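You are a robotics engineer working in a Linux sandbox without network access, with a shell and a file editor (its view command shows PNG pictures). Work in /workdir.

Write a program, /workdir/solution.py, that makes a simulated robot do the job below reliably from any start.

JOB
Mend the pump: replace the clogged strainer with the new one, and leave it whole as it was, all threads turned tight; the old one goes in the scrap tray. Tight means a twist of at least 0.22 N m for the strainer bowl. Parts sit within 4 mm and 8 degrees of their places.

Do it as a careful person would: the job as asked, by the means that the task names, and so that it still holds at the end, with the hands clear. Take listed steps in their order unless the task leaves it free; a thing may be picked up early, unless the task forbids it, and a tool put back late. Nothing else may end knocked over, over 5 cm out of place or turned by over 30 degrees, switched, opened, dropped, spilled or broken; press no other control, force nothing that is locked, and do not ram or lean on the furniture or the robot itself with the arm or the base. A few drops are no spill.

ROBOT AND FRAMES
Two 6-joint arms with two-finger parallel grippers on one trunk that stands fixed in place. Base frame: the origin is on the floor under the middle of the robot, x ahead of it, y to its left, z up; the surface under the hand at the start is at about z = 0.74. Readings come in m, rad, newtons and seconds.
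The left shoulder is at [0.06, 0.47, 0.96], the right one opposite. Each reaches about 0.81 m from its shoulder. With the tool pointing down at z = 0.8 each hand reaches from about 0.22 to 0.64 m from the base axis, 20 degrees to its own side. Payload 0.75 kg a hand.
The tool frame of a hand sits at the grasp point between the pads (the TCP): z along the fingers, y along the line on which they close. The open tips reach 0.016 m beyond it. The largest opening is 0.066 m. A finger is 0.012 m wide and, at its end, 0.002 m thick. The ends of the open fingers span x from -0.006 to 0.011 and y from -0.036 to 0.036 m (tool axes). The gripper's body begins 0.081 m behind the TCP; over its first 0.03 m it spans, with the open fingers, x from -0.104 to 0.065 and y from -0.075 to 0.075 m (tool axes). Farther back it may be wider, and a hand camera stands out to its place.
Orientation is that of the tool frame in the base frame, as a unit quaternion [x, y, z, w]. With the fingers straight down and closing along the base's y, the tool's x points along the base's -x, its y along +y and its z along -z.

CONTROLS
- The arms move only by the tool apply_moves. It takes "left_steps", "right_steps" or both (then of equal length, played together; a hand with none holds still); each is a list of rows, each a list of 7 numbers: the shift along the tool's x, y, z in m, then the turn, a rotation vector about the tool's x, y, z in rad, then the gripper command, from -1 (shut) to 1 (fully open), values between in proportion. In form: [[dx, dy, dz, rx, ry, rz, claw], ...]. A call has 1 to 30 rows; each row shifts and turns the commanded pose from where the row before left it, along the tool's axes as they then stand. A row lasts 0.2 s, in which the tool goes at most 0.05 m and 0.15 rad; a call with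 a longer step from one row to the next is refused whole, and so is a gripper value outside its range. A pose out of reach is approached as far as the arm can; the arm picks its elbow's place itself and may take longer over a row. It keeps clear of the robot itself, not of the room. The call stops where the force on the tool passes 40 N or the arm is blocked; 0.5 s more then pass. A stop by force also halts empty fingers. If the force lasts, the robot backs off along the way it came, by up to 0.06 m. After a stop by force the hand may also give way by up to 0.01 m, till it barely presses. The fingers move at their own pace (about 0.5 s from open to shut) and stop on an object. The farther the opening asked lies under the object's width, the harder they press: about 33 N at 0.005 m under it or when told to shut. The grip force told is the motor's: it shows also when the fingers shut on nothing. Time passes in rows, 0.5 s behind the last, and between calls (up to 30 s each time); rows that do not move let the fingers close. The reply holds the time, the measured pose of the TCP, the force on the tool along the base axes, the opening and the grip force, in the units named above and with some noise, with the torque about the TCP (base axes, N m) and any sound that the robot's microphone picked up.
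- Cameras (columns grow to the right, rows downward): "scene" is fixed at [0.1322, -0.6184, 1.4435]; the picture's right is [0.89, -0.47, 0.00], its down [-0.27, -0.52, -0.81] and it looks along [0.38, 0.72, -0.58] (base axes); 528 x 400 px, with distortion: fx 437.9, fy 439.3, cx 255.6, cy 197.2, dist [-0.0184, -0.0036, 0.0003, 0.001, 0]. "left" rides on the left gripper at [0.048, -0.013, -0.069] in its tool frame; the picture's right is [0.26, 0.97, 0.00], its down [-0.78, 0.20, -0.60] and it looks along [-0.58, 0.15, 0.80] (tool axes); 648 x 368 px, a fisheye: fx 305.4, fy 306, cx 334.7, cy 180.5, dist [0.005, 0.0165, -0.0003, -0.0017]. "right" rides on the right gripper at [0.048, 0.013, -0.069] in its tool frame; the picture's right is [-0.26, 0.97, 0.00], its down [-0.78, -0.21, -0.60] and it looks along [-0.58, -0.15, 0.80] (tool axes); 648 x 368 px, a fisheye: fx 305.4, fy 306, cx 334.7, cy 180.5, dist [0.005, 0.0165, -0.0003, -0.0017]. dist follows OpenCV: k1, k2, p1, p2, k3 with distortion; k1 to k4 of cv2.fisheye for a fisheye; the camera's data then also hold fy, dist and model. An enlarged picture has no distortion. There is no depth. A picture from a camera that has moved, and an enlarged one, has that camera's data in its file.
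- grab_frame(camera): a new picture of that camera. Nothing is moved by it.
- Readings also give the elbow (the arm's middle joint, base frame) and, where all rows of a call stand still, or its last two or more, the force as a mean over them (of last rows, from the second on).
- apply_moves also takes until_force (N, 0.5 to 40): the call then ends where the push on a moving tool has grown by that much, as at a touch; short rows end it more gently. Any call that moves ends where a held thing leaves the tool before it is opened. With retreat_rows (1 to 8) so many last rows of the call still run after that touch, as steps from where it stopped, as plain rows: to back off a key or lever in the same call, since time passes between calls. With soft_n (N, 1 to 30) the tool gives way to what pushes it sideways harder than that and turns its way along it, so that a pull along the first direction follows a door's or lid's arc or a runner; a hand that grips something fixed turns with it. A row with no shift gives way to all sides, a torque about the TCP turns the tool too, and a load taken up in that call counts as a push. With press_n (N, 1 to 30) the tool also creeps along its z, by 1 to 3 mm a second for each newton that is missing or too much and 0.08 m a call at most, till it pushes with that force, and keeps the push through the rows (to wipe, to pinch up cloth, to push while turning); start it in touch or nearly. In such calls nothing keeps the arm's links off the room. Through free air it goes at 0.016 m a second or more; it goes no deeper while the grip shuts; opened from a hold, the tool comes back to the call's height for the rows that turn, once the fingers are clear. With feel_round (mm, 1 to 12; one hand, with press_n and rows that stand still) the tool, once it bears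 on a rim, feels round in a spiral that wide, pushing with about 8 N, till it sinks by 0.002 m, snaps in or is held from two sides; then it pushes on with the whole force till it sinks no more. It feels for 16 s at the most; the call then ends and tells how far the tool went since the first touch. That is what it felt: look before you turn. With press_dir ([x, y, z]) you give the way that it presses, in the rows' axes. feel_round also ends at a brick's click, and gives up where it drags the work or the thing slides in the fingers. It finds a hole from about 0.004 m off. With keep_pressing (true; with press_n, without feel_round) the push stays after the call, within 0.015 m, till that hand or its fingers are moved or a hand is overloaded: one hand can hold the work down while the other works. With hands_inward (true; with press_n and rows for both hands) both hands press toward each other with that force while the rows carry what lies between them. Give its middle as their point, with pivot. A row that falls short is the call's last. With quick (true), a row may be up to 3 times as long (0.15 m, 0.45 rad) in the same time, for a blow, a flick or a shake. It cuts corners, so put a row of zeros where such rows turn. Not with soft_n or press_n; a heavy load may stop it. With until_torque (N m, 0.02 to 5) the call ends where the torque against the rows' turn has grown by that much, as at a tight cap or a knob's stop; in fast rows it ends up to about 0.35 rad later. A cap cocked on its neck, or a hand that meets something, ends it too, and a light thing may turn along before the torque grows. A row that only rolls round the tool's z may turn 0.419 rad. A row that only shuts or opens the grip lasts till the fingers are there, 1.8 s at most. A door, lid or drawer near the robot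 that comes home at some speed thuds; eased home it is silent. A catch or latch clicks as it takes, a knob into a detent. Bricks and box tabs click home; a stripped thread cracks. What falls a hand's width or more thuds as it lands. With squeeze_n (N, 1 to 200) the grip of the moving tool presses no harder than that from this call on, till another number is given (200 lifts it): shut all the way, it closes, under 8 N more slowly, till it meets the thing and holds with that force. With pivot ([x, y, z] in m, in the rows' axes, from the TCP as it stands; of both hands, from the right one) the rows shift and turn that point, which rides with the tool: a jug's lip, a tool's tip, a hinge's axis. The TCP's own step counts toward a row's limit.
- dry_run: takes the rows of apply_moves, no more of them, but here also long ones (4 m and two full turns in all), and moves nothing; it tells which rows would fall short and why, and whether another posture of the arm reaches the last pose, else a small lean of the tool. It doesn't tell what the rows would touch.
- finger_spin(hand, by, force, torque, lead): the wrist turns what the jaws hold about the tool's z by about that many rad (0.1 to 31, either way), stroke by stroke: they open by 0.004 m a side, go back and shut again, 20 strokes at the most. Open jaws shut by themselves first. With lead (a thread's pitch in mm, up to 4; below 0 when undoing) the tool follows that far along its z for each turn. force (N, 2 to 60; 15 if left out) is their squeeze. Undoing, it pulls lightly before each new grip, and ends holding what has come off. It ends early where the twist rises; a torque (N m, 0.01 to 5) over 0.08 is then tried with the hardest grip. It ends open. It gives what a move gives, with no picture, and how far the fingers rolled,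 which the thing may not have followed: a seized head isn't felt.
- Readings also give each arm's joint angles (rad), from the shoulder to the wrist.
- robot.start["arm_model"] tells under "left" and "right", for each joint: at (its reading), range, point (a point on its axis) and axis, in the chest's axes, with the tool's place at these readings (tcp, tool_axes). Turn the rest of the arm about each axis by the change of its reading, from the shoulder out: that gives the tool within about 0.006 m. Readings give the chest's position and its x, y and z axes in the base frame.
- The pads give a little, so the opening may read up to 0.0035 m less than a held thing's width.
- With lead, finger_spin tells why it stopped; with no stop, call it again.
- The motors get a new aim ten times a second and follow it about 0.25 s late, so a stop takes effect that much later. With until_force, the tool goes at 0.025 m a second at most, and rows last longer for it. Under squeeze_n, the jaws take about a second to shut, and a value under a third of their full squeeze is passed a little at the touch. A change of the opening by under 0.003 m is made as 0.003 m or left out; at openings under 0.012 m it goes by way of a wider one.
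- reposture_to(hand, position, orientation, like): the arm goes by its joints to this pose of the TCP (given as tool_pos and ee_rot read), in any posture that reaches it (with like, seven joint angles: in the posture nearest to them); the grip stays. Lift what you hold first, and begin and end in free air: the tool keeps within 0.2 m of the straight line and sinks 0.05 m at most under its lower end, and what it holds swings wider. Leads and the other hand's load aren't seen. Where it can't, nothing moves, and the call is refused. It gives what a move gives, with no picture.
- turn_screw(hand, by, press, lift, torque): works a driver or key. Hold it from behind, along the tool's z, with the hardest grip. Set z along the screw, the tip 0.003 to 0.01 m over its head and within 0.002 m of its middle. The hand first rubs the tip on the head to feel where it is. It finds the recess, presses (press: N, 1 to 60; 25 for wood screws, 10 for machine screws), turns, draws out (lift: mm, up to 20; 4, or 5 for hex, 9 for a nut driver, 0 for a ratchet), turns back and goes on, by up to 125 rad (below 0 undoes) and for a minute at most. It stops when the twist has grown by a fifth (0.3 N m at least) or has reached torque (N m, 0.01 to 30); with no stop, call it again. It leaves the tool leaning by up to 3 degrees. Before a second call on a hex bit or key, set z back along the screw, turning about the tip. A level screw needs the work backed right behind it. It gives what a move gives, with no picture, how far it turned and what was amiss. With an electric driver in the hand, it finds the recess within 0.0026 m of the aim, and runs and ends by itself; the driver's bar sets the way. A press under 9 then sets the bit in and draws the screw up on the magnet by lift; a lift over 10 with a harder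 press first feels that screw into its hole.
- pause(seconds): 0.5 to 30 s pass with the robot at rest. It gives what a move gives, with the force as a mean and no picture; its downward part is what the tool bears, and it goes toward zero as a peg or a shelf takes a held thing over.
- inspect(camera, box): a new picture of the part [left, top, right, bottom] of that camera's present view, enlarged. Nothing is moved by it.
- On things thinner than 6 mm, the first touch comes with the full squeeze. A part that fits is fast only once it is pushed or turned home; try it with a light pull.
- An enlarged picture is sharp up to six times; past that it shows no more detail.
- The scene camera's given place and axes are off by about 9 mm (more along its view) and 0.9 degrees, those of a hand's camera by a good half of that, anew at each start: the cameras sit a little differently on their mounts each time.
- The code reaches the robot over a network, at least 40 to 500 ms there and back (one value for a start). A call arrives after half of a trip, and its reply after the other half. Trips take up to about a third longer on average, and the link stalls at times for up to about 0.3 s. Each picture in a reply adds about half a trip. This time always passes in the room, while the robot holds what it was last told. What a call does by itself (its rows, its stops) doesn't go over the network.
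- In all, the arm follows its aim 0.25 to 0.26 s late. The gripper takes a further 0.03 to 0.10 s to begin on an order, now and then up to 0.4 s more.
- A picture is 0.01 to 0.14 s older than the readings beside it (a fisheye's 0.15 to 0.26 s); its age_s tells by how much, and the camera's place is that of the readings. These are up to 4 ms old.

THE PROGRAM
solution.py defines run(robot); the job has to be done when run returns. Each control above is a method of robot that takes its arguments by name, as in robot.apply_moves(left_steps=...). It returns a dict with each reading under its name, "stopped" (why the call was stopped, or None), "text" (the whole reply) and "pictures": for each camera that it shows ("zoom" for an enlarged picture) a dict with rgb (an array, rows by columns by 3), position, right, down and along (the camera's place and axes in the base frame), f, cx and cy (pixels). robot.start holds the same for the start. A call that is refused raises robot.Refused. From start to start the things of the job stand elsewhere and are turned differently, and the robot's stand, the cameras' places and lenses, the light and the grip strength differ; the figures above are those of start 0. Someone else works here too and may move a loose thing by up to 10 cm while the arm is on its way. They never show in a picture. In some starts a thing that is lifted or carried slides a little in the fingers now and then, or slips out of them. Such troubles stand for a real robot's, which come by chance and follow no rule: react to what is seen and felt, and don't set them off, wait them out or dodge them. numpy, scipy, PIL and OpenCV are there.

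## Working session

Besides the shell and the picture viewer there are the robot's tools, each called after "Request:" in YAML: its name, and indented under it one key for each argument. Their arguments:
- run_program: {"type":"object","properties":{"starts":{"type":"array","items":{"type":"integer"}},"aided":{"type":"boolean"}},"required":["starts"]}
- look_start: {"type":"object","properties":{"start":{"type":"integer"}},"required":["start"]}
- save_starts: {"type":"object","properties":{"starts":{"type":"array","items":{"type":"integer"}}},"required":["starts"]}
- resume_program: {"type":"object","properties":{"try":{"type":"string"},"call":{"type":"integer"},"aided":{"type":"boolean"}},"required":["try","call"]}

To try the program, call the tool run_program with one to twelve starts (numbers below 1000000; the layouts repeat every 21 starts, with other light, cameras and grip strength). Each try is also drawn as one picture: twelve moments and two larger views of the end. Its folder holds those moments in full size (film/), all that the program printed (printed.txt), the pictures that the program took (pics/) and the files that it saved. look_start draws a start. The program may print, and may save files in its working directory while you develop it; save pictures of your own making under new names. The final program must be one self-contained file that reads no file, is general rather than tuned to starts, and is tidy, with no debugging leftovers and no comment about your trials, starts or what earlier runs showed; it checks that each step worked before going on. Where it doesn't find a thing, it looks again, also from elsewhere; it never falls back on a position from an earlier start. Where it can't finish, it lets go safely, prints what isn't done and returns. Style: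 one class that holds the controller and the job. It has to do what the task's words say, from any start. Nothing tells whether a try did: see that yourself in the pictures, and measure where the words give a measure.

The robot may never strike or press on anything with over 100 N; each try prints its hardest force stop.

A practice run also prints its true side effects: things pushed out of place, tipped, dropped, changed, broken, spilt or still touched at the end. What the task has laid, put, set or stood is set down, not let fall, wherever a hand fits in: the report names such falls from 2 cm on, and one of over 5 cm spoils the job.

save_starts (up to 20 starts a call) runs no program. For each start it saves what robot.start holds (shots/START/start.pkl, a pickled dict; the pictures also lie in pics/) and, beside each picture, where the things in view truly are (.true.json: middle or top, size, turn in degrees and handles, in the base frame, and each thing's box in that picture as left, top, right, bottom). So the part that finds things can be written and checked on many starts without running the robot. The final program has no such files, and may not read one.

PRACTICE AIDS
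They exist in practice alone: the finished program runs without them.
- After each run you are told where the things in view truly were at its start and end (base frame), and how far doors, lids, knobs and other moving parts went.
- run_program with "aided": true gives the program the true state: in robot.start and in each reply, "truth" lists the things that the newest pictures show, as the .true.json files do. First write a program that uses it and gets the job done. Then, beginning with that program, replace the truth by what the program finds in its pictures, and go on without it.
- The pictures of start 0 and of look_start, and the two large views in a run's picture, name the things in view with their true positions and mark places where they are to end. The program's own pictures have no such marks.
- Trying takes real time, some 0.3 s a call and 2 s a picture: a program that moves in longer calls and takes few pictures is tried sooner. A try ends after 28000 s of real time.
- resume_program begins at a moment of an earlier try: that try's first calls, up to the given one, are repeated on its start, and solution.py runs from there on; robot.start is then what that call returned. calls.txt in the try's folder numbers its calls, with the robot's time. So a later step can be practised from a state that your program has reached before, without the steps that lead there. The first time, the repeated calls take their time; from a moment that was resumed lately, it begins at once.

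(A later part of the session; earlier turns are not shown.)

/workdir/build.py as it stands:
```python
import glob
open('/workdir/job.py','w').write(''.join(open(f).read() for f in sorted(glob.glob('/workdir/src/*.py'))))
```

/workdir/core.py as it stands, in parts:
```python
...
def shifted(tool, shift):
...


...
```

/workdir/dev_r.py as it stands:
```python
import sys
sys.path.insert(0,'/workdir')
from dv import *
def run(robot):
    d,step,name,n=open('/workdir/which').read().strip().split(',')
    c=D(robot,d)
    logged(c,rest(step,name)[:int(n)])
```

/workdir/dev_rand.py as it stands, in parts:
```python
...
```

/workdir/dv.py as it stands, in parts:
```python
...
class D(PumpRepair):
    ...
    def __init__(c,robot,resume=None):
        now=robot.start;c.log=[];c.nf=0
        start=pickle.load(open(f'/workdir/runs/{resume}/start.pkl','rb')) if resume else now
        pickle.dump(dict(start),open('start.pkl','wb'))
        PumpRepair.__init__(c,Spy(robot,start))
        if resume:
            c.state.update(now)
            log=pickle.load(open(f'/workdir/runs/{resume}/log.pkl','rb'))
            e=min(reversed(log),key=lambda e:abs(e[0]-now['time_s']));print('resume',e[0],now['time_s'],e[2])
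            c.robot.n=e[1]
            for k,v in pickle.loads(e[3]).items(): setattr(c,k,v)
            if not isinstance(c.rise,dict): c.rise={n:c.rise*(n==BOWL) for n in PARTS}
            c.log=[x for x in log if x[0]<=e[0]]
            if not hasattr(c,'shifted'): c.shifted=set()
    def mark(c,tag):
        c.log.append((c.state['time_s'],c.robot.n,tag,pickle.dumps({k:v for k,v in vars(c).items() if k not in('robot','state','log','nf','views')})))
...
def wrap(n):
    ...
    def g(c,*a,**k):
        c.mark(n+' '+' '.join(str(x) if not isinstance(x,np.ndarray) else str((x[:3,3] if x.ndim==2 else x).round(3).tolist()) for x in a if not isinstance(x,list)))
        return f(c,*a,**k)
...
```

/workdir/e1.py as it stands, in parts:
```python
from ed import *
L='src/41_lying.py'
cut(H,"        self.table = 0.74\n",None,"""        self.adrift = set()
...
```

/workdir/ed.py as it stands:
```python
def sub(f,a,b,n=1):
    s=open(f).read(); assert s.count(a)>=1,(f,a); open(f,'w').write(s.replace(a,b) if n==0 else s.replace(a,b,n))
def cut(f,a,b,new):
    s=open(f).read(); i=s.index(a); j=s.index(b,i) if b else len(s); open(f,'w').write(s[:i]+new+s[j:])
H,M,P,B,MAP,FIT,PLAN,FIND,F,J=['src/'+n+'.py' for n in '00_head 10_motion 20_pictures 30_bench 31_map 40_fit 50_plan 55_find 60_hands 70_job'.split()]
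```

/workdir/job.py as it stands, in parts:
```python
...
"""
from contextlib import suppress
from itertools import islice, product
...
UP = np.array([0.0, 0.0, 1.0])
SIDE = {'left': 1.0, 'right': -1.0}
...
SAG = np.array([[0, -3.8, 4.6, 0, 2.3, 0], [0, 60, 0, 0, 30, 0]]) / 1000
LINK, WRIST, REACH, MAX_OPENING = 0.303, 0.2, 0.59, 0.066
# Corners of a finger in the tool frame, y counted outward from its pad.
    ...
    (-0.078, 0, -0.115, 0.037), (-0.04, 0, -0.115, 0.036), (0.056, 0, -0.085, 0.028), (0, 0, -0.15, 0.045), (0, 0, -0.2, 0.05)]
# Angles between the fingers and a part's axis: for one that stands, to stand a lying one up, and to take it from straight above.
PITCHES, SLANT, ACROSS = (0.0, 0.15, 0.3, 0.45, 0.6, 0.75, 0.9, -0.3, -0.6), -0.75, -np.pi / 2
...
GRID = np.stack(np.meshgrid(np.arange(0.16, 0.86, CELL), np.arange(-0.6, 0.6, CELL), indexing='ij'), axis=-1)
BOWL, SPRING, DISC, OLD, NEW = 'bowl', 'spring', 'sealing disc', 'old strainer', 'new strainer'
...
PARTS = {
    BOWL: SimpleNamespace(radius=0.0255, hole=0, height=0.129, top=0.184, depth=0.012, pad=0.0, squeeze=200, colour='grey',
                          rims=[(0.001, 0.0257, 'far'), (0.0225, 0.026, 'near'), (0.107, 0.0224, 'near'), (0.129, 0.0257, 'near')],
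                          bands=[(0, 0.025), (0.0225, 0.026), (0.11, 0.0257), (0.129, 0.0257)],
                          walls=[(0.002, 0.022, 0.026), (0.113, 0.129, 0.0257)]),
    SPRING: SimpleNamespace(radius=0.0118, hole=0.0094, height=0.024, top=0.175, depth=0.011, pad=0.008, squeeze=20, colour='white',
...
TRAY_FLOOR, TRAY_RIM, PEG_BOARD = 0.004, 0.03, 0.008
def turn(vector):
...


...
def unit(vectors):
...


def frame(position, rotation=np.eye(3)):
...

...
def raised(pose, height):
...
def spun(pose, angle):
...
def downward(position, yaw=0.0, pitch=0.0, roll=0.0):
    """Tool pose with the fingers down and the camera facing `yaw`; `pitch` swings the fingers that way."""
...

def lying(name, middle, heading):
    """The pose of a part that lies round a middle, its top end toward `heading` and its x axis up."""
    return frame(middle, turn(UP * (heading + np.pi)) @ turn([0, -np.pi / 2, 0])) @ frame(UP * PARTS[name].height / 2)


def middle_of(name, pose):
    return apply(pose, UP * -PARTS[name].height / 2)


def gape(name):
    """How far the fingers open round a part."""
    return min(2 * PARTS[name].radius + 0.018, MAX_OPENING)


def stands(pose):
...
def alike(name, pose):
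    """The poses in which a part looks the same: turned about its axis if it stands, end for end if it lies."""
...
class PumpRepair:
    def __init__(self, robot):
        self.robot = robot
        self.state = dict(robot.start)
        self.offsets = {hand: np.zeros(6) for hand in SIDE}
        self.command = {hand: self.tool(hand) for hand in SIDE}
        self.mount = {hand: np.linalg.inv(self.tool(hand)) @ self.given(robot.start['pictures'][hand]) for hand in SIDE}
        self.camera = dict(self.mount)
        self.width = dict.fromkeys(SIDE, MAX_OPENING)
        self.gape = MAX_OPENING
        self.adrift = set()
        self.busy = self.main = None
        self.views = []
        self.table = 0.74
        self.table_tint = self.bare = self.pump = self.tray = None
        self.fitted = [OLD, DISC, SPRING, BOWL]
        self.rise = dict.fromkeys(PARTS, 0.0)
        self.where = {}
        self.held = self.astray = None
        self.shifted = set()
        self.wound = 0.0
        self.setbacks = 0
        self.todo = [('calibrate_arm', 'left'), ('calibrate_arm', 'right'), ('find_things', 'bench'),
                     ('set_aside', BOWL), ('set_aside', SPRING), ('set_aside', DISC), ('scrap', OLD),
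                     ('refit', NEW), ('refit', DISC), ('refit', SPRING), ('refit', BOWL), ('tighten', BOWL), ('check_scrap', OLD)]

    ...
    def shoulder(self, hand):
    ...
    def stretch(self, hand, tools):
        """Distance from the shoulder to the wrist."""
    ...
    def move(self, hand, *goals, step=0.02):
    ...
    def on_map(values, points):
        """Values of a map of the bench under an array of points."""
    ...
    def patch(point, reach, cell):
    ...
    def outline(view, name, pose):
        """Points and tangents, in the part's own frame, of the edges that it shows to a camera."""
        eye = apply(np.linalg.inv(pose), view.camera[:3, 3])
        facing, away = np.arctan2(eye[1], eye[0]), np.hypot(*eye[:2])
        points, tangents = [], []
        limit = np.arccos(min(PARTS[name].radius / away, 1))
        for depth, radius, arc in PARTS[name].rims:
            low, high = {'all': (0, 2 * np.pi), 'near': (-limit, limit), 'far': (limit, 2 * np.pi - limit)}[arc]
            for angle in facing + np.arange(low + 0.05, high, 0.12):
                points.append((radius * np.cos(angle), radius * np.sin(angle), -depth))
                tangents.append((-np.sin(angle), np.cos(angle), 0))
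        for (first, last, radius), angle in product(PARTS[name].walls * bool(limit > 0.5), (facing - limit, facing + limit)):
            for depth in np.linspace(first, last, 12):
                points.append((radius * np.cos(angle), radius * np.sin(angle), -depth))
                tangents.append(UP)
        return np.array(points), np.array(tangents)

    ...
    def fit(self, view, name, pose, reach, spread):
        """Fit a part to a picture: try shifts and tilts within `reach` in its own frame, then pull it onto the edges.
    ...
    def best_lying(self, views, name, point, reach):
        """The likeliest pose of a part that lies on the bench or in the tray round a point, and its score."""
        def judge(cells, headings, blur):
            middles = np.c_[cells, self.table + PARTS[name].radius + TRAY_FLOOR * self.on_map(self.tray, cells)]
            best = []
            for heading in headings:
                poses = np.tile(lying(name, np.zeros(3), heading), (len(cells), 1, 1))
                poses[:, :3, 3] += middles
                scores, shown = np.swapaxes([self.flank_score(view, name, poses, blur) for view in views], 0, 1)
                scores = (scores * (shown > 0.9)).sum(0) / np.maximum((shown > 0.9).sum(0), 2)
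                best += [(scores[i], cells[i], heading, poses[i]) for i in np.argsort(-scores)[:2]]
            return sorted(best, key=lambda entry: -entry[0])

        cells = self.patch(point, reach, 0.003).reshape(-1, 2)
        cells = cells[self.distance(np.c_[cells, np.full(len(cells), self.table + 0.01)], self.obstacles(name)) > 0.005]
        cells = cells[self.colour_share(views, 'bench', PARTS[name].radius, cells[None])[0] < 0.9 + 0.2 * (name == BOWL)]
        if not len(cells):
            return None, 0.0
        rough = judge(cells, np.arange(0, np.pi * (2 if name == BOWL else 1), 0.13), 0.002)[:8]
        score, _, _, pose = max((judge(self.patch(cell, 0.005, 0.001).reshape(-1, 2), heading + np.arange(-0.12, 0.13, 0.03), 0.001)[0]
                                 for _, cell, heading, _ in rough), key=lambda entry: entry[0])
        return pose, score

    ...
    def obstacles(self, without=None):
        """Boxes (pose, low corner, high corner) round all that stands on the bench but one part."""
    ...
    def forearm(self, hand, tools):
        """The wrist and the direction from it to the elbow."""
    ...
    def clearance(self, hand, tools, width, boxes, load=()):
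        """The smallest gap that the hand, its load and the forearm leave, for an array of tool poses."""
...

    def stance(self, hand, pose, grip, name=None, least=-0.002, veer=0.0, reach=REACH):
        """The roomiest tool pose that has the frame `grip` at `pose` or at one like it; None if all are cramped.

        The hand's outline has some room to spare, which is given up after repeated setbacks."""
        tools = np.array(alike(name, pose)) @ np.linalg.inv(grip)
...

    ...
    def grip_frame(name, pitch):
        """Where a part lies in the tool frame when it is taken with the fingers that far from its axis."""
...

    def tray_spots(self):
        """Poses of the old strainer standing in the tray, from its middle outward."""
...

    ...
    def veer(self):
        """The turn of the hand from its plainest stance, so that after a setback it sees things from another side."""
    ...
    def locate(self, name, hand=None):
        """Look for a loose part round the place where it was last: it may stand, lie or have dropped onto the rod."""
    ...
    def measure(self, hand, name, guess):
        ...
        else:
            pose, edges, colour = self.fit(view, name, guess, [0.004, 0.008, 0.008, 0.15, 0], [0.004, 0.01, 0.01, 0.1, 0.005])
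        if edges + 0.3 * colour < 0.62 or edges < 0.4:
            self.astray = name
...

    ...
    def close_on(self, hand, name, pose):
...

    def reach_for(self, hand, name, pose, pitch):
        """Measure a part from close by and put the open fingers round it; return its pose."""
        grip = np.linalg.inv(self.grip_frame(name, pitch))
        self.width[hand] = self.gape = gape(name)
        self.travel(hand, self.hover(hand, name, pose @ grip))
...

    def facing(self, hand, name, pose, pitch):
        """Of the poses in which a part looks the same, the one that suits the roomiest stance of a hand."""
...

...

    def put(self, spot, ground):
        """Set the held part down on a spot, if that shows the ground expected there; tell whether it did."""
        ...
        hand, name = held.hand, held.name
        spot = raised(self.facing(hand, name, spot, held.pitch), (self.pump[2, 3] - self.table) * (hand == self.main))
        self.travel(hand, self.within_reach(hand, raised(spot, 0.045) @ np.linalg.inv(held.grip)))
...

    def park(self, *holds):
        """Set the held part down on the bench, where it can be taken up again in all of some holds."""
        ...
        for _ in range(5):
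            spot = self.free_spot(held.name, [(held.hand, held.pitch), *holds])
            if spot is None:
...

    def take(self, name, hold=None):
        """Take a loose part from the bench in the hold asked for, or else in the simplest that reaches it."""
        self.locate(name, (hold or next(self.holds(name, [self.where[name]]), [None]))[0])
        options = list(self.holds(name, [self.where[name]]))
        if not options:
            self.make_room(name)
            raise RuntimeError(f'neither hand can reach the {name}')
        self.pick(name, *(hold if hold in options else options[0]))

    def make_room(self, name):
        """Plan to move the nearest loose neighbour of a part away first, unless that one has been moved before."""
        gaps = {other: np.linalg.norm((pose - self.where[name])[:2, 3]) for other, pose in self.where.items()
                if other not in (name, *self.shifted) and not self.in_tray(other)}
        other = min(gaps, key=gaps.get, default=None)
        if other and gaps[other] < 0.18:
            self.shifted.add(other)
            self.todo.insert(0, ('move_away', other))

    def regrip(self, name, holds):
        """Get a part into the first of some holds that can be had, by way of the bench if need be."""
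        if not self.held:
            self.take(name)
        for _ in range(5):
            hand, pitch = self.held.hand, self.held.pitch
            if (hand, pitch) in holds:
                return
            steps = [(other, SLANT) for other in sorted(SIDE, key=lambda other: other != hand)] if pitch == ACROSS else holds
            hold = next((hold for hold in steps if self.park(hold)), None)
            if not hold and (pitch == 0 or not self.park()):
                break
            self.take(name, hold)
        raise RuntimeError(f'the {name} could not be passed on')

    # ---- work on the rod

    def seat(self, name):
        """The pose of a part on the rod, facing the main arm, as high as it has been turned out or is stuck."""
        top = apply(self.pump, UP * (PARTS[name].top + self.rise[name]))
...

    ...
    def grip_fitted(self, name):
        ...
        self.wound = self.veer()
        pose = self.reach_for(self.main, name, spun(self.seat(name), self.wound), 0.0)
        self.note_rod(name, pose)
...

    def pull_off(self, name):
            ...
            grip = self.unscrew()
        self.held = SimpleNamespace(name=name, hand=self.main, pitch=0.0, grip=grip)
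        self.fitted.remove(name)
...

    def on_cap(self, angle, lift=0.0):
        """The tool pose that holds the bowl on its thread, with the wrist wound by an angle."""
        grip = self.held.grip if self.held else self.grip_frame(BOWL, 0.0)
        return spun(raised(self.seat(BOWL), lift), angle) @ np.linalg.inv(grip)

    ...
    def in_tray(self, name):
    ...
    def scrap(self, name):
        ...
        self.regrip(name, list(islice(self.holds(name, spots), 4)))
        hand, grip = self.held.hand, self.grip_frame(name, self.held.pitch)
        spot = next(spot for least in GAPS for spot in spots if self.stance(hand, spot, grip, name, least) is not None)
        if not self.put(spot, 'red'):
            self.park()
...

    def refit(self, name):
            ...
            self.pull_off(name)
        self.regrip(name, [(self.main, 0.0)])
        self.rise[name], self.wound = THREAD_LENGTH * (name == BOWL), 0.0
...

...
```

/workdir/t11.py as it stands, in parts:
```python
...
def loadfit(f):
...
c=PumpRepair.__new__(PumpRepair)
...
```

View /workdir/pics/a.png

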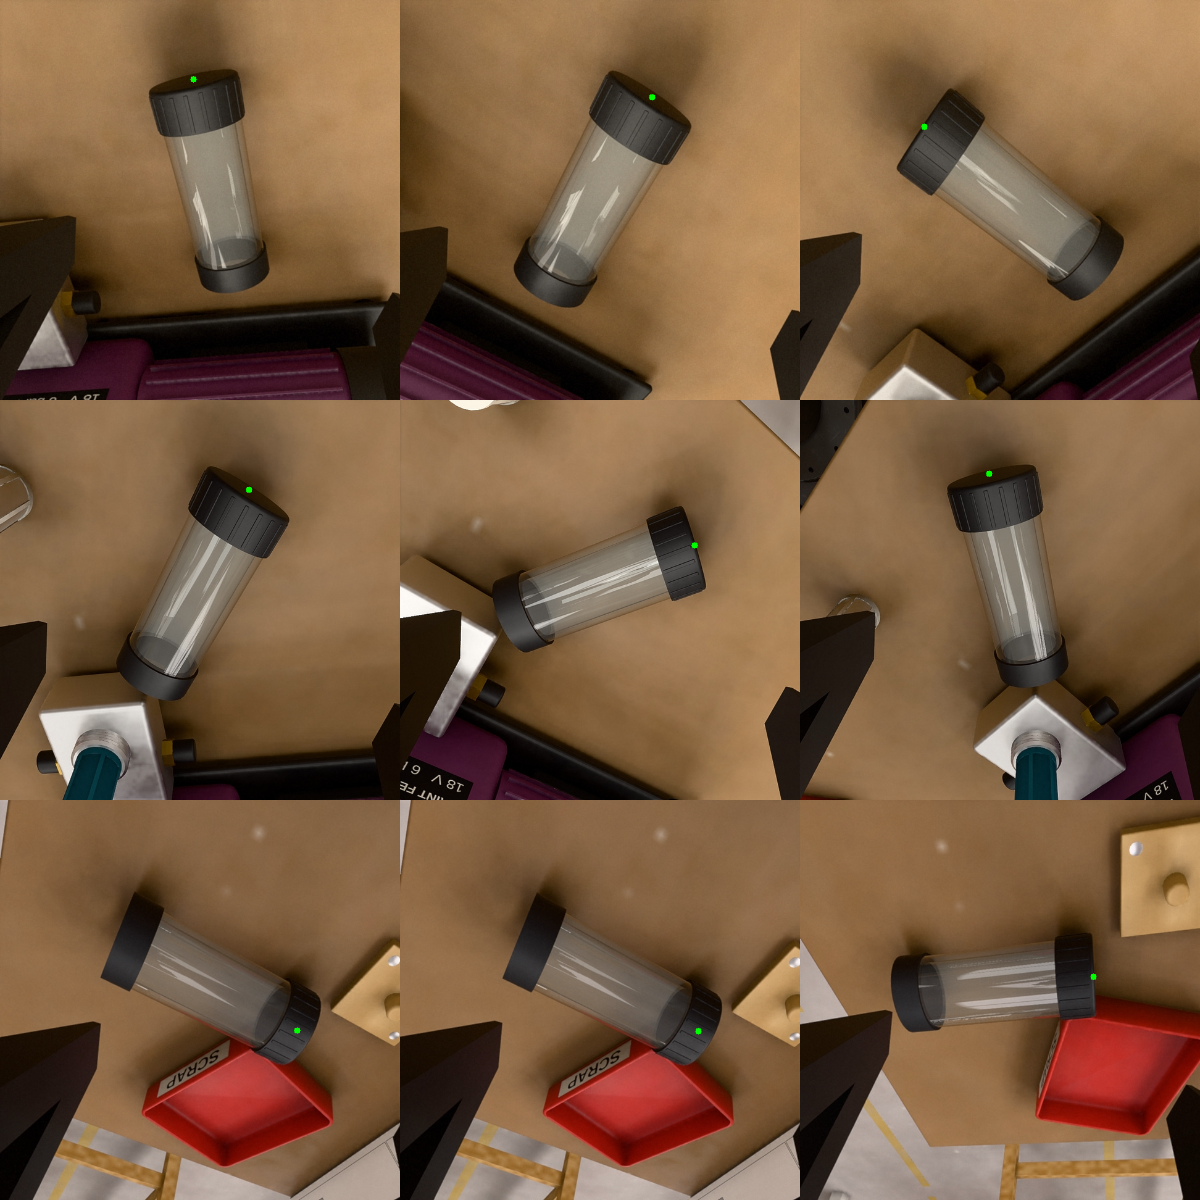

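```bash
cd /workdir && rm -rf src_bak2 && cp -r src src_bak2 && cat > e3.py <<'E'
from ed import *
LIE='src/41_lying.py'
sub(H,"from contextlib import suppress","from collections import namedtuple\nfrom contextlib import suppress")
cut(H,"# Angles between the fingers and a part's axis","WIDE =","""# A way to hold a part: the angle between the fingers and its axis, and the end that they take.
Hold = namedtuple('Hold', 'hand pitch at_foot', defaults=(0.0, False))
# Such angles for a part that stands, to stand a lying one up, and to take a lying one from above.
PITCHES, SLANT, ACROSS = (0.0, 0.15, 0.3, 0.45, 0.6, 0.75, 0.9, -0.3, -0.6), -0.75, (-1.57, 1.57, -1.1, 1.1, -2.04, 2.04)
# Room wanted round the hand; the last resorts use up what its enclosing balls have to spare.
GAPS, LAST_RESORTS = (0.015, 0.007, 0.001), (-0.004, -0.009)
VEERS, RETRIES = (0.0, 0.8, -0.8), 8
""")
sub(H,"LINK, WRIST, REACH, MAX_OPENING = 0.303, 0.2, 0.59, 0.066","LINK, WRIST, REACH, MAX_ROLL, MAX_OPENING = 0.303, 0.2, 0.59, 2.65, 0.066")
sub(H,"self.shifted = set()","self.shifted = {}")
cut(H,"def lying(name, middle, heading):","def middle_of","""def lying(name, ground, heading, slope=0.0):
    \"\"\"The pose of a part that lies over a point of the ground, its top end toward `heading` and its x axis up.\"\"\"
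    part = PARTS[name]
    middle = ground + UP * (part.radius + abs(slope) * part.height / 2)
    return frame(middle, turn(UP * (heading + np.pi)) @ turn([0, slope - np.pi / 2, 0])) @ frame(UP * part.height / 2)


""")
# lying search
cut(LIE,"        def judge(cells, headings, blur):","                scores, shown =","""        def judge(cells, headings, slopes, blur):
            grounds = np.c_[cells, self.table + TRAY_FLOOR * self.on_map(self.tray, cells)]
            best = []
            for heading, slope in product(headings, slopes):
                poses = np.tile(lying(name, np.zeros(3), heading, slope), (len(cells), 1, 1))
                poses[:, :3, 3] += grounds
""")
sub(LIE,"(scores * (shown > 0.9)).sum(0) / np.maximum((shown > 0.9).sum(0), 2)","(scores * (shown > 0.9)).sum(0) / np.maximum((shown > 0.9).sum(0), 2) - 0.3 * abs(slope)")
cut(LIE,"        rough = judge(","        return pose, score","""        rough = judge(cells, np.arange(0, np.pi * (2 if name == BOWL else 1), 0.13), [0], 0.002)[:8]
        slopes = [0] if name == SPRING else [0, -0.14, 0.14]
        fine = [judge(self.patch(cell, 0.006, 0.001).reshape(-1, 2), heading + np.arange(-0.12, 0.13, 0.03), slopes, 0.001)[0]
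                for _, cell, heading, _ in rough]
        score, _, _, pose = max(fine, key=lambda entry: entry[0])
""")
# outline from the side
sub(FIT,"""        for depth, radius, arc in PARTS[name].rims:""","""        for depth, radius, arc in PARTS[name].rims if eye[2] > 0.01 else [(*band, 'near') for band in PARTS[name].bands]:""")
sub(FIND,"[0.004, 0.01, 0.01, 0.1, 0.005])","[0.004, 0.01, 0.01, 0.1, 0.005 + 0.4 * abs(guess[2, 2])])")
# planning
cut(PLAN,"    def stance(self","    def tray_spots",'''    def stance(self, hand, pose, grip, name=None, least=-0.012, veer=0.0, reach=REACH):
        """The roomiest tool pose that has the frame `grip` at `pose` or at one like it; None if all are cramped."""
        tools = np.array(alike(name, pose)) @ np.linalg.inv(grip)
        swept = np.array([tools, raised(tools, 0.045), tools @ frame(UP * -0.045)]) if name else tools[None]
        wrist, direction = self.forearm(hand, swept)
        bend, hinge = np.arccos(-(direction * swept[..., :3, 2]).sum(-1)), unit(np.cross(swept[..., :3, 2], direction))
        rolls = np.minimum((hinge * unit(np.cross(UP, wrist - self.shoulder(hand)))).sum(-1), (hinge * swept[..., :3, 1]).sum(-1))
        usable = ((self.stretch(hand, swept) < reach) & (bend > 0.35) & (bend < 2.1) & (rolls > np.cos(MAX_ROLL))).all(0)
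        gap = self.clearance(hand, swept, gape(name) if name else MAX_OPENING, self.obstacles(name)).min(0)
        heading = (tools[:, 1, 1] - 1j * tools[:, 0, 1]) / ((wrist[0] - self.shoulder(hand)) @ [1, 1j, 0])
        score = np.minimum(gap, 0.025) + 2 * np.minimum(gap - 0.003, 0) - 0.004 * abs(np.angle(heading * np.exp(-1j * veer)))
        usable &= gap > least
        return tools[np.where(usable, score, -1).argmax()] if usable.any() else None

    def can_hold(self, name, pose, hold, least, reach=REACH):
        return self.stance(hold.hand, pose, grip_frame(name, hold), name, least, reach=reach) is not None

    def holds(self, name, poses, gaps=GAPS):
        """The holds with which a part can be taken or put at one of some poses, the simplest first."""
        ways = [(pitch, False) for pitch in (PITCHES if stands(poses[0]) else (SLANT, *ACROSS))]
        if name == BOWL and not stands(poses[0]):
            ways += [(pitch, True) for pitch in ACROSS]
        for least, way, hand in product(gaps, ways, sorted(SIDE, key=lambda hand: hand != self.main)):
            if any(self.can_hold(name, pose, Hold(hand, *way), least) for pose in poses):
                yield Hold(hand, *way)

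    def free_spot(self, name, holds):
        """A bare place on the bench, well away from other parts, where a part can be reached in all of some holds.

        The part stands there, unless the first hold is across it."""
        part, lies = PARTS[name], holds[0].pitch in ACROSS
        cells, room = GRID[::8, ::8].reshape(-1, 2), self.room(self.bare & ~self.tray)[::8, ::8].ravel()
        away = {other: np.linalg.norm(cells - pose[:2, 3], axis=1) for other, pose in [*self.where.items(), ('pump', self.pump)] if other != name}
        apart = np.min(list(away.values()), axis=0)
        score = np.minimum(room, 0.08) + np.minimum(apart, 0.11) - 0.15 * away['pump'] + np.minimum(away.get(self.shifted.get(name), 0), 0.25)
        if name not in (OLD, NEW):
            score += 0.1 * SIDE[self.main] * cells[:, 1]
        size = max(part.radius, lies * part.height / 2)
        usable = (room > size + 0.022) & (apart > size + 0.04) & ((cells - self.pump[:2, 3]) @ self.pump[:2, 0] < 0.08)
        for hold in holds:
            usable &= np.linalg.norm(cells - self.shoulder(hold.hand)[:2], axis=1) < REACH + WRIST * abs(np.sin(hold.pitch))
        for least, cell in product(GAPS[:2], cells[usable][np.argsort(-score[usable])]):
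            laid = [lying(name, np.r_[cell, self.table], heading) for heading in np.arange(12 * lies) * np.pi / 6]
            for pose in laid or [frame([*cell, self.table + part.height])]:
                if all(self.can_hold(name, pose, hold, least + 0.003, REACH - 0.012) for hold in holds):
                    return pose
        return None

''')
sub(PLAN,"product(GAPS[:2], cells","product(GAPS[int(lies or holds[0].pitch < 0):2], cells")
sub(PLAN,"""        for least, way, hand in product(gaps, ways,""","""        for least, way, hand in product(gaps, ways,""")
sub(H,"def gape(name):",'''def grip_frame(name, hold=Hold(None)):
    """Where a part lies in the tool frame when it is taken in a hold."""
    part = PARTS[name]
    depth = part.height - part.depth if hold.at_foot else part.depth
    return frame(UP * part.pad) @ np.linalg.inv(downward(UP * -depth, np.pi * (hold.pitch > 1), hold.pitch))


def gape(name):''')
sub(F,"self.grip_frame(BOWL, 0.0)","grip_frame(BOWL)",0)
cut(F,"    def reach_for(self","        self.width[hand] = self.gape",'''    def reach_for(self, name, pose, hold):
        """Measure a part from close by and put the open fingers round it; return its pose."""
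        hand, grip = hold.hand, np.linalg.inv(grip_frame(name, hold))
''')
cut(F,"    def facing(self","    def put(self",'''    def facing(self, name, pose, hold):
        """Of the poses in which a part looks the same, the one that suits the roomiest stance for a hold."""
        tool = self.stance(hold.hand, pose, grip_frame(name, hold), name, veer=self.veer())
        if tool is None:
            raise RuntimeError(f'the {hold.hand} hand has no room for the {name}')
        return tool @ grip_frame(name, hold)

    def pick(self, name, hold):
        pose = self.where[name] = self.reach_for(name, self.facing(name, self.where[name], hold), hold)
        self.held = SimpleNamespace(name=name, hand=hold.hand, hold=hold, grip=self.close_on(hold.hand, name, pose))
        del self.where[name]
        self.move(hold.hand, raised(self.tool(hold.hand), 0.045), step=0.008)

''')
sub(F,"self.facing(hand, name, spot, held.pitch)","self.facing(name, spot, held.hold)")
sub(F,"[(held.hand, held.pitch), *holds]","[held.hold, *holds]")
cut(F,"    def take(self","    # ---- work on the rod",'''    def take(self, name, hold=None):
        """Take a loose part from the bench in the hold asked for, or else in the simplest that reaches it."""
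        self.locate(name, (hold or next(self.holds(name, [self.where[name]]), Hold(None))).hand)
        options = list(self.holds(name, [self.where[name]]))
        if not options:
            self.make_room(name)
            options = list(self.holds(name, [self.where[name]], LAST_RESORTS))
        if not options:
            raise RuntimeError(f'neither hand can reach the {name}')
        self.pick(name, hold if hold in options else options[self.setbacks // 3 % len(options)])

    def make_room(self, name):
        """Break off to move the nearest loose neighbour of a hemmed-in part away, if there is one that has not been moved before."""
        gaps = {other: np.linalg.norm((pose - self.where[name])[:2, 3]) for other, pose in self.where.items()
                if other not in (name, *self.shifted) and not self.in_tray(other)}
        other = min(gaps, key=gaps.get, default=None)
        if other and gaps[other] < 0.18:
            self.shifted[other] = name
            self.todo.insert(0, ('move_away', other))
            raise RuntimeError(f'the {other} is too near the {name}')

    def regrip(self, name, holds):
        """Get a part into one of some holds, by way of the bench if need be."""
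        if not self.held:
            self.take(name)
        for _ in range(5):
            now = self.held.hold
            if now in holds:
                return
            steps = [Hold(hand, SLANT) for hand in sorted(SIDE, key=lambda hand: hand != now.hand)] if now.pitch in ACROSS else holds
            hold = next((hold for hold in steps if self.park(hold)), None)
            if not hold and (now.pitch == 0 or not self.park()):
                break
            self.take(name, hold)
        raise RuntimeError(f'the {name} could not be passed on')

''')
sub(F,"self.reach_for(self.main, name, spun(self.seat(name), self.wound), 0.0)","self.reach_for(name, spun(self.seat(name), self.wound), Hold(self.main))")
sub(F,"hand=self.main, pitch=0.0, grip=grip)","hand=self.main, hold=Hold(self.main), grip=grip)")
cut(J,"        hand, grip = self.held.hand, self.grip_frame","        if not self.put(spot, 'red')","""        spot = next(spot for least in GAPS for spot in spots if self.can_hold(name, spot, self.held.hold, least))
""")
sub(J,"[(self.main, 0.0)]","[Hold(self.main)]")
sub('dv.py',"""            if not hasattr(c,'shifted'): c.shifted=set()
""","""            if not isinstance(c.shifted,dict): c.shifted={}
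            if c.held and not hasattr(c.held,'hold'): c.held.hold=Hold(c.held.hand,c.held.pitch)
""")
sub('dv.py',"""str((x[:3,3] if x.ndim==2 else x).round(3).tolist()) for x in a""","""str((x[:3,3] if x.ndim==2 else x).round(3).tolist()) for x in a""")
E
python3 e3.py && python3 build.py && grep -n "grip_frame\|\.pitch" job.py | cut -c1-140; python3 -m pyflakes job.py 2>&1 | head
```

```text
123:def grip_frame(name, hold=Hold(None)):
127:    return frame(UP * part.pad) @ np.linalg.inv(downward(UP * -depth, np.pi * (hold.pitch > 1), hold.pitch))
801:        return self.stance(hold.hand, pose, grip_frame(name, hold), name, least, reach=reach) is not None
816:        part, lies = PARTS[name], holds[0].pitch in ACROSS
826:            usable &= np.linalg.norm(cells - self.shoulder(hold.hand)[:2], axis=1) < REACH + WRIST * abs(np.sin(hold.pitch))
827:        for least, cell in product(GAPS[int(lies or holds[0].pitch < 0):2], cells[usable][np.argsort(-score[usable])]):
1033:        hand, grip = hold.hand, np.linalg.inv(grip_frame(name, hold))
1043:        tool = self.stance(hold.hand, pose, grip_frame(name, hold), name, veer=self.veer())
1046:        return tool @ grip_frame(name, hold)
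1113:            steps = [Hold(hand, SLANT) for hand in sorted(SIDE, key=lambda hand: hand != now.hand)] if now.pitch in ACROSS else holds
1115:            if not hold and (now.pitch == 0 or not self.park()):
1172:        grip = self.held.grip if self.held else grip_frame(BOWL)
1198:                    return grip_frame(BOWL)
python3.13: No module named pyflakes
```

```bash
cd /workdir && cat > e3.py <<'E'
from ed import *
cut(PLAN,"        ways = [(pitch, False)","        for least, way, hand","""        if stands(poses[0]):
            ways = [(pitch, False) for pitch in PITCHES]
        else:
            gaps, ways = gaps[-2:], [(SLANT, False), *product(ACROSS, (False, True) if name == BOWL else (False,))]
""")
E
python3 e3.py && python3 build.py && grep -n "refit bowl" runs/043_start7/log.txt runs/043_start4/log.txt | head -20| cut -c1-80;  grep -n "refit sealing" runs/043_start0/log.txt | head -1; cp dev_r.py solution.py; echo "043_start7,refit,bowl,2" > which
```

```text
runs/043_start7/log.txt:157:[525] t=1348 refit bowl
runs/043_start7/log.txt:166:[547] t=1431 refit bowl
runs/043_start7/log.txt:175:[566] t=1496 refit bowl
runs/043_start7/log.txt:184:[586] t=1562 refit bowl
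runs/043_start7/log.txt:193:[606] t=1633 refit bowl
runs/043_start7/log.txt:202:[625] t=1698 refit bowl
runs/043_start7/log.txt:211:[645] t=1764 refit bowl
runs/043_start4/log.txt:75:[385] t=1088 refit bowl
runs/043_start4/log.txt:89:[424] t=1221 refit bowl
runs/043_start4/log.txt:103:[462] t=1354 refit bowl
runs/043_start4/log.txt:117:[500] t=1485 refit bowl
runs/043_start4/log.txt:154:[618] t=1916 refit bowl
runs/043_start4/log.txt:174:[680] t=2117 refit bowl
91:[421] t=1031 refit sealing disc
```

Request:
resume_program:
  try: "043_start7"
  call: 525
  aided: true

```text
start 7: the program ran to its end; ended at 1891 s after 208 calls; force stops 0; side effects: none; picture: runs/044_start7/film.png
truly, at the start (base frame, m): new strainer middle [0.286, 0.097, 0.775], turned 47.0 degrees; sealing disc middle [0.368, 0.156, 0.885], turned -45.0 degrees; strainer bowl middle [0.368, 0.156, 0.86], turned -45.0 degrees; clogged strainer middle [0.368, 0.156, 0.844], turned -45.0 degrees; scrap top [0.61, -0.087, 0.744], turned -71.0 degrees; paint feed pump middle [0.341, 0.291, 0.835], turned -45.0 degrees
truly, at the end (base frame, m): new strainer middle [0.368, 0.156, 0.844], turned 92.0 degrees; sealing disc middle [0.367, 0.156, 0.885], turned 124.0 degrees; strainer bowl middle [0.368, 0.156, 0.86], turned -56.0 degrees; clogged strainer middle [0.602, -0.122, 0.779], turned -74.0 degrees; scrap top [0.617, -0.102, 0.744], turned -64.0 degrees; paint feed pump middle [0.341, 0.291, 0.835], turned -45.0 degrees
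resume 1347.5 1347.6 locate bowl None
  !! call 623 t=1641.9 apply_moves stopped in row 9 (left hand): the held thing left the tool; the commanded pose is now the measured one
Setback: the bowl slipped out of the fingers.
The bowl is tight with 0.51 N m and stands 0.5 mm over its seat.
The pump is mended and the old strainer is in the scrap tray.
```

```bash
cd /workdir && grep -v " top " runs/044_start7/log.txt | cut -c1-150; echo "043_start4,refit,bowl,2" > which
```

```text
[525] t=1348 refit bowl
[525] t=1348 locate bowl right
    lying bowl 0.69 [484.45 -80.96 765.5 ] head 45 ([0.489, -0.081, 0.766], -45.0, 90)
    lying bowl 0.74 [485.45 -79.96 765.5 ] head 45 ([0.489, -0.081, 0.766], -45.0, 90)
[546] t=1428 pick bowl Hold(hand='right', pitch=1.57, at_foot=True)
    fit#0 bowl q=0.47 c=0.96 d=[-0.1 -0.4  0.3] [-0.  -0.4] true[ 41.7  47.3 -36.6] tilt 90
[554] t=1450 put [0.384, -0.064, 0.766] bench
    fit#1 bowl q=0.44 c=0.86 d=[ 1.8 -0.1 -0.2] [0.5 0.2] true[ 26.4 -55.7 -34.6] tilt 90
    fit#2 bowl q=0.40 c=0.92 d=[4.3 0.7 1.1] [-3.7 -0.1] true[ 26.3 -57.2 -45.1] tilt 90
    fit#3 bowl q=0.28 c=0.90 d=[ 1.6  1.6 -1.7] [3.5 0.1] true[ 24.  -55.  -42.1] tilt 90
    fit#4 bowl q=0.52 c=0.92 d=[-3.1  1.4  0.9] [-2.8 -0. ] true[ 25.2 -56.9 -46.7] tilt 90
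    fit#5 bowl q=0.54 c=0.87 d=[ 1.9  3.4 -1.2] [-0.2 -0.5] true[ 26.7 -54.5 -34.6] tilt 90
[566] t=1473 locate bowl right
    lying bowl 0.83 [350.95  -8.93 765.5 ] head -60 ([0.354, -0.01, 0.766], -150.0, 90)
    lying bowl 0.77 [350.95  -7.93 765.5 ] head -60 ([0.354, -0.01, 0.766], -150.0, 90)
[585] t=1533 pick bowl Hold(hand='right', pitch=-0.75, at_foot=False)
    fit#6 bowl q=0.83 c=0.97 d=[ 1.2  1.  -0.6] [-0.   0.6] true[ 28.2 -53.6 -35.3] tilt 90
[593] t=1560 put [0.272, 0.088, 0.869] bench
    fit#7 bowl q=1.00 c=0.97 d=[-0.9 -0.9  1.3] [-0.1 -0. ] true[-7.8 -1.8  0.1] tilt 2
      move err [0.41 0.47 6.28] F=[8.5, 10.7, 3.0]
      lag 5.3
    fit#8 bowl q=0.80 c=0.97 d=[3.1 3.3 1. ] [ 0. -0.] true[-6.5 -1.2  1. ] tilt 0
[608] t=1594 locate bowl left
[615] t=1626 pick bowl Hold(hand='left', pitch=0.0, at_foot=False)
    fit#9 bowl q=0.91 c=0.97 d=[ 0.5 -0.  -0.1] [-0. -0.] true[ 6.6  0.4 -0.1] tilt 0
  !! call 623 t=1641.9 apply_moves stopped in row 9 (left hand): the held thing left the tool; the commanded pose is now the measured one
Setback: the bowl slipped out of the fingers.
[624] t=1643 recover 
[626] t=1646 locate bowl
[632] t=1657 refit bowl
[632] t=1657 locate bowl left
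[635] t=1663 pick bowl Hold(hand='left', pitch=0.0, at_foot=False)
    fit#10 bowl q=0.96 c=0.97 d=[ 0.4 -1.3 -0.5] [ 0. -0.] true[ 7.   0.  -0.5] tilt 0
[641] t=1677 slide_on bowl
    fit#11 bowl q=0.94 c=0.97 d=[-0.7  0.1  0.5] [ 0.1 -0.4] true[ 6.2 -0.5 -0.7] tilt 0
    fit#12 bowl q=0.90 c=0.97 d=[ 0.4 -0.1 -0.2] [ 0.3 -0.2] true[ 6.3 -0.4 -0.5] tilt 0
    fit#13 bowl q=0.97 c=0.97 d=[-1.6 -1.3  0.4] [ 0. -0.] true[ 7.5  1.5 -0.2] tilt 0
[669] t=1730 tighten bowl
    fit#14 bowl q=0.94 c=0.97 d=[-0.3  0.1  0.4] [ 0. -0.] true[ 6.5 -0.2 -0.2] tilt 0
    tw 0.08/1 -0.01/0 0.13/1 0.06/1 0.09/0 0.02/0 0.02/0 0.03/-0 0.09/-1 0.00/0 0.07/-0 0.03/-1 0.09/-1 0.07/0 0.10/-0 0.00/-0 0.03/-0 0.01/-0 0.02/-0
    fit#15 bowl q=0.90 c=0.97 d=[-1.7 -1.3  0.5] [-0. -0.] true[ 7.7  1.7 -0.2] tilt 0
The bowl is tight with 0.51 N m and stands 0.5 mm over its seat.
The pump is mended and the old strainer is in the scrap tray.
```

Request:
resume_program:
  try: "043_start4"
  call: 385
  aided: true

```text
start 4: the program ran to its end; ended at 1636 s after 187 calls; force stops 0; side effects: none; picture: runs/045_start4/film.png
truly, at the start (base frame, m): new strainer middle [0.289, -0.045, 0.775], turned 31.0 degrees; sealing disc middle [0.42, 0.1, 0.885], turned -90.0 degrees; strainer bowl middle [0.42, 0.1, 0.86], turned -90.0 degrees; clogged strainer middle [0.42, 0.1, 0.844], turned -90.0 degrees; scrap top [0.5, -0.256, 0.744], turned -89.0 degrees; paint feed pump middle [0.497, 0.215, 0.835], turned -90.0 degrees; scrap tray middle [0.5, -0.256, 0.755], turned -89.0 degrees
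truly, at the end (base frame, m): new strainer middle [0.42, 0.101, 0.844], turned 57.0 degrees; sealing disc middle [0.419, 0.101, 0.885], turned -90.0 degrees; strainer bowl middle [0.42, 0.1, 0.86], turned 78.0 degrees; clogged strainer middle [0.501, -0.263, 0.779], turned 137.0 degrees; scrap top [0.5, -0.256, 0.744], turned -89.0 degrees
resume 1088.4 1088.8 locate bowl None
The bowl is tight with 0.43 N m and stands 0.2 mm over its seat.
The pump is mended and the old strainer is in the scrap tray.
```

```bash
cd /workdir && grep -v " top " runs/045_start4/log.txt | cut -c1-150 | head -70; echo "043_start0,refit,sealing disc,1" > which
```

```text
[385] t=1089 refit bowl
[385] t=1089 locate bowl left
    lying bowl 0.45 [416.8  201.21 774.53] head -16 ([0.419, 0.2, 0.774], 66.0, 82)
    lying bowl 0.49 [417.8  201.21 774.53] head -16 ([0.419, 0.2, 0.774], 66.0, 82)
[404] t=1157 pick bowl Hold(hand='left', pitch=-1.57, at_foot=True)
    fit#0 bowl q=0.89 c=0.00 d=[0.6 0.7 1.8] [0.5 0.6] true[ 61.8 -17.1 -34.7] tilt 82
[415] t=1189 put [0.336, 0.224, 0.766] bench
    fit#1 bowl q=0.81 c=0.00 d=[-0.1  0.2  1.5] [-0.7 -0. ] true[-32.2 -59.2 -37.3] tilt 92
    fit#2 bowl q=0.84 c=0.00 d=[ 0.7 -1.1 -2.3] [0.  0.1] true[-33.2 -55.4 -37.3] tilt 90
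[428] t=1220 locate bowl left
    lying bowl 0.78 [369.21 282.36 765.5 ] head -120 ([0.371, 0.281, 0.766], -30.0, 90)
    lying bowl 0.77 [370.21 282.36 765.5 ] head -120 ([0.371, 0.281, 0.766], -30.0, 90)
[447] t=1290 pick bowl Hold(hand='left', pitch=-0.75, at_foot=False)
    fit#3 bowl q=0.89 c=0.97 d=[ 0.1 -0.  -0.5] [0.1 0.3] true[-32.7 -54.1 -37.4] tilt 90
[458] t=1327 put [0.384, 0.232, 0.869] bench
    fit#4 bowl q=0.90 c=0.97 d=[-0.1  0.8  1.2] [ 0.3 -0. ] true[-0.7  1.4 -0.7] tilt 1
    fit#5 bowl q=0.77 c=0.97 d=[ 1.  -0.8  0.8] [-0. -0.] true[-0.3  1.2  0.3] tilt 0
[472] t=1364 locate bowl left
[476] t=1378 pick bowl Hold(hand='left', pitch=0.0, at_foot=False)
    fit#6 bowl q=0.69 c=0.97 d=[-0.4 -0.6  0.1] [-0.  0.] true[-1.   1.   0.1] tilt 0
[484] t=1397 slide_on bowl
    fit#7 bowl q=0.92 c=0.97 d=[ 0.5  0.6 -0.4] [0.1 0.2] true[-1.8  2.1 -1.4] tilt 1
      move err [-1.3   0.54 -6.1 ] F=[5.0, -5.1, -1.9]
      move err [-0.55 -0.23 -6.46] F=[4.0, -2.7, -3.1]
    fit#8 bowl q=0.96 c=0.97 d=[ 0.4  0.4 -0.1] [0.7 0.2] true[-0.9  0.7 -0. ] tilt 0
    fit#9 bowl q=0.92 c=0.97 d=[-0.9  0.1  0.1] [-0. -0.] true[-0.4  1.1 -0.3] tilt 0
[511] t=1455 tighten bowl
    fit#10 bowl q=0.87 c=0.97 d=[-0.  -0.1  0.7] [-0.  0.] true[-1.2  0.8  0.3] tilt 0
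    tw 0.08/0 0.05/0 -0.01/0 0.05/1 0.00/1 -0.05/2 0.06/2 0.03/2 0.07/2 0.06/2 0.05/2 0.06/1 -0.01/1 0.00/2 0.01/1 0.00/2 -0.08/2 -0.06/2 0.04/2 0.09/
    fit#11 bowl q=0.90 c=0.97 d=[-1.1 -0.4  0.1] [-0. -0.] true[-0.4  1.6 -0.3] tilt 0
The bowl is tight with 0.43 N m and stands 0.2 mm over its seat.
The pump is mended and the old strainer is in the scrap tray.
```

Request:
resume_program:
  try: "043_start0"
  call: 421
  aided: true

```text
start 0: the program ran to its end; ended at 1227 s after 88 calls; force stops 0; side effects: none; picture: runs/046_start0/film.png
truly, at the start (base frame, m): new strainer middle [0.527, -0.08, 0.783], turned -52.0 degrees; sealing disc middle [0.47, 0.15, 0.885], turned -90.0 degrees; strainer bowl middle [0.47, 0.15, 0.86], turned -90.0 degrees; clogged strainer middle [0.47, 0.15, 0.844], turned -90.0 degrees; scrap top [0.48, -0.222, 0.744], turned -99.0 degrees; scrap tray middle [0.48, -0.222, 0.755], turned -99.0 degrees; paint feed pump middle [0.547, 0.265, 0.835], turned -90.0 degrees
truly, at the end (base frame, m): new strainer middle [0.471, 0.15, 0.844], turned 41.0 degrees; sealing disc middle [0.47, 0.15, 0.885], turned -50.0 degrees; spring middle [0.365, 0.217, 0.752], turned -120.0 degrees; strainer bowl middle [0.351, 0.104, 0.804], turned -18.0 degrees; clogged strainer middle [0.48, -0.223, 0.779], turned -134.0 degrees; scrap top [0.48, -0.222, 0.744], turned -99.0 degrees
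resume 1030.6 1030.7 locate sealing disc None
Setback: the bowl is too near the sealing disc.
The pump is mended and the old strainer is in the scrap tray.
```

```bash
cd /workdir && grep -v " top " runs/046_start0/log.txt | cut -c1-150 | head -60
```

```text
[421] t=1031 refit sealing disc
[421] t=1031 locate sealing disc None
Setback: the bowl is too near the sealing disc.
[424] t=1038 recover 
[425] t=1039 move_away bowl
[425] t=1039 locate bowl left
[428] t=1045 pick bowl Hold(hand='left', pitch=0.0, at_foot=False)
    fit#0 bowl q=0.68 c=0.97 d=[-0.7 -0.1  1.6] [-0.  0.] true[ 4.8 -0.4  1.6] tilt 0
      move err [-3.07  0.15 -1.8 ] F=[5.6, -1.9, -1.9]
[438] t=1064 set_aside bowl
[438] t=1064 put [0.352, 0.104, 0.869] bench
    fit#1 bowl q=0.94 c=0.97 d=[-0.3 -0.2  0.7] [0.1 0.3] true[2.3 0.7 2.8] tilt 0
    fit#2 bowl q=0.75 c=0.97 d=[1.  0.7 0.6] [-0.  0.] true[2.2 0.1 3. ] tilt 0
[450] t=1084 refit sealing disc
[450] t=1084 locate sealing disc left
[453] t=1091 pick sealing disc Hold(hand='left', pitch=0.75, at_foot=False)
    fit#3 sealing disc q=1.00 c=0.97 d=[ 0.4 -0.8  0.7] [-0.  0.] true[ 5.9 -3.4  0.7] tilt 0
      move err [ 0.25 -0.1   5.13] F=[-1.4, 2.4, 0.2]
      move err [ 0.64 -0.62  5.59] F=[-1.6, 0.4, 1.2]
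      move err [ 1.46 -1.02  7.01] F=[1.9, -2.3, 0.6]
[465] t=1120 put [0.432, 0.312, 0.752] bench
    fit#4 sealing disc q=0.99 c=0.00 d=[-0.8  0.2  0.7] [0.1 0.1] true[ 6.4 -0.9 -0.1] tilt 1
    fit#5 sealing disc q=1.00 c=0.90 d=[-2.2 -1.1 -2. ] [-0.  0.] true[ 7.  -0.7  0.3] tilt 0
[479] t=1152 locate sealing disc left
[484] t=1170 pick sealing disc Hold(hand='left', pitch=0.0, at_foot=False)
    fit#6 sealing disc q=1.00 c=0.97 d=[-0.3  0.3  1.5] [-0.  0.] true[ 6.1 -0.3  1.5] tilt 0
[492] t=1186 slide_on sealing disc
    fit#7 sealing disc q=1.00 c=0.61 d=[1.  0.3 0.6] [-0.4 -0. ] true[3.8 0.1 2.3] tilt 0
    fit#8 sealing disc q=0.95 c=0.74 d=[ 0.   0.3 -0.1] [ 0. -0.] true[ 2.7 -1.4  2.7] tilt 0
    fit#9 sealing disc q=0.99 c=0.92 d=[0.6 0.1 0. ] [-0.  0.] true[ 3.  -1.2  2.4] tilt 0
The pump is mended and the old strainer is in the scrap tray.
```

```bash
cd /workdir && python3 mont.py 3 1.3 runs/044_start7/fit0[015].jpg runs/045_start4/fit0[012].jpg
```

```text
(no output)
```

View /workdir/pics/a.png

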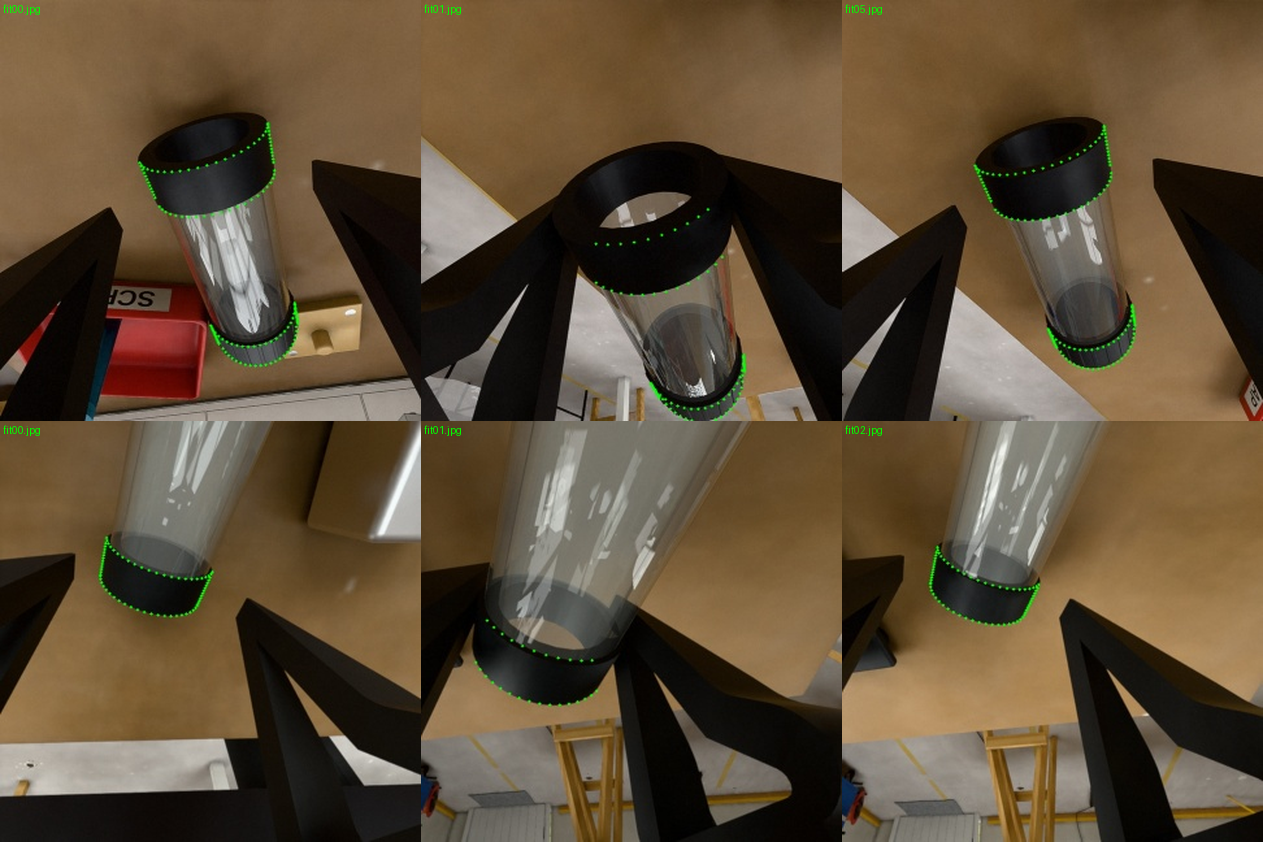

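```bash
cd /workdir && cat > e3.py <<'E'
from ed import *
cut(FIT,"        points, tangents = [], []","            low, high = {","""        part, points, tangents = PARTS[name], [], []
        limit = np.arccos(min(part.radius / away, 1))
        flank = [(*band, 'near') for band in part.bands[:-1]] + [(*part.bands[-1], 'far' if eye[2] < -part.height - 0.01 else 'near')]
        for depth, radius, arc in part.rims if eye[2] > 0.01 else flank:
""")
sub(FIT,"product(PARTS[name].walls *","product(part.walls *")
sub(FIND,"if edges + 0.3 * colour < 0.62 or edges < 0.4:","if edges < 0.4 or stands(guess) and edges + 0.3 * colour < 0.62:")
E
python3 e3.py && python3 build.py && python3 - <<'E'
import sys;sys.path.insert(0,'/workdir')
from t11 import *
for f in ['runs/044_start7/fit00.pkl','runs/044_start7/fit01.pkl','runs/044_start7/fit05.pkl','runs/045_start4/fit00.pkl']:
    v,name,pose,reach,spread,r,t=loadfit(f);p,q,col=c.fit(v,name,pose,reach,spread);print(r[1],q,(p-r[0])[:3,3]*1e3)
E
cp dev_rand.py solution.py
```

```text
0.47058823529411764 0.5714285714285714 [-0.02  0.11 -0.6 ]
0.43529411764705883 0.6842105263157895 [ 0.2  -0.34  0.25]
0.5441176470588235 0.5555555555555556 [ 0.75 -0.83 -1.11]
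0.8857142857142857 0.8857142857142857 [-0.01 -0.02 -0.03]
```

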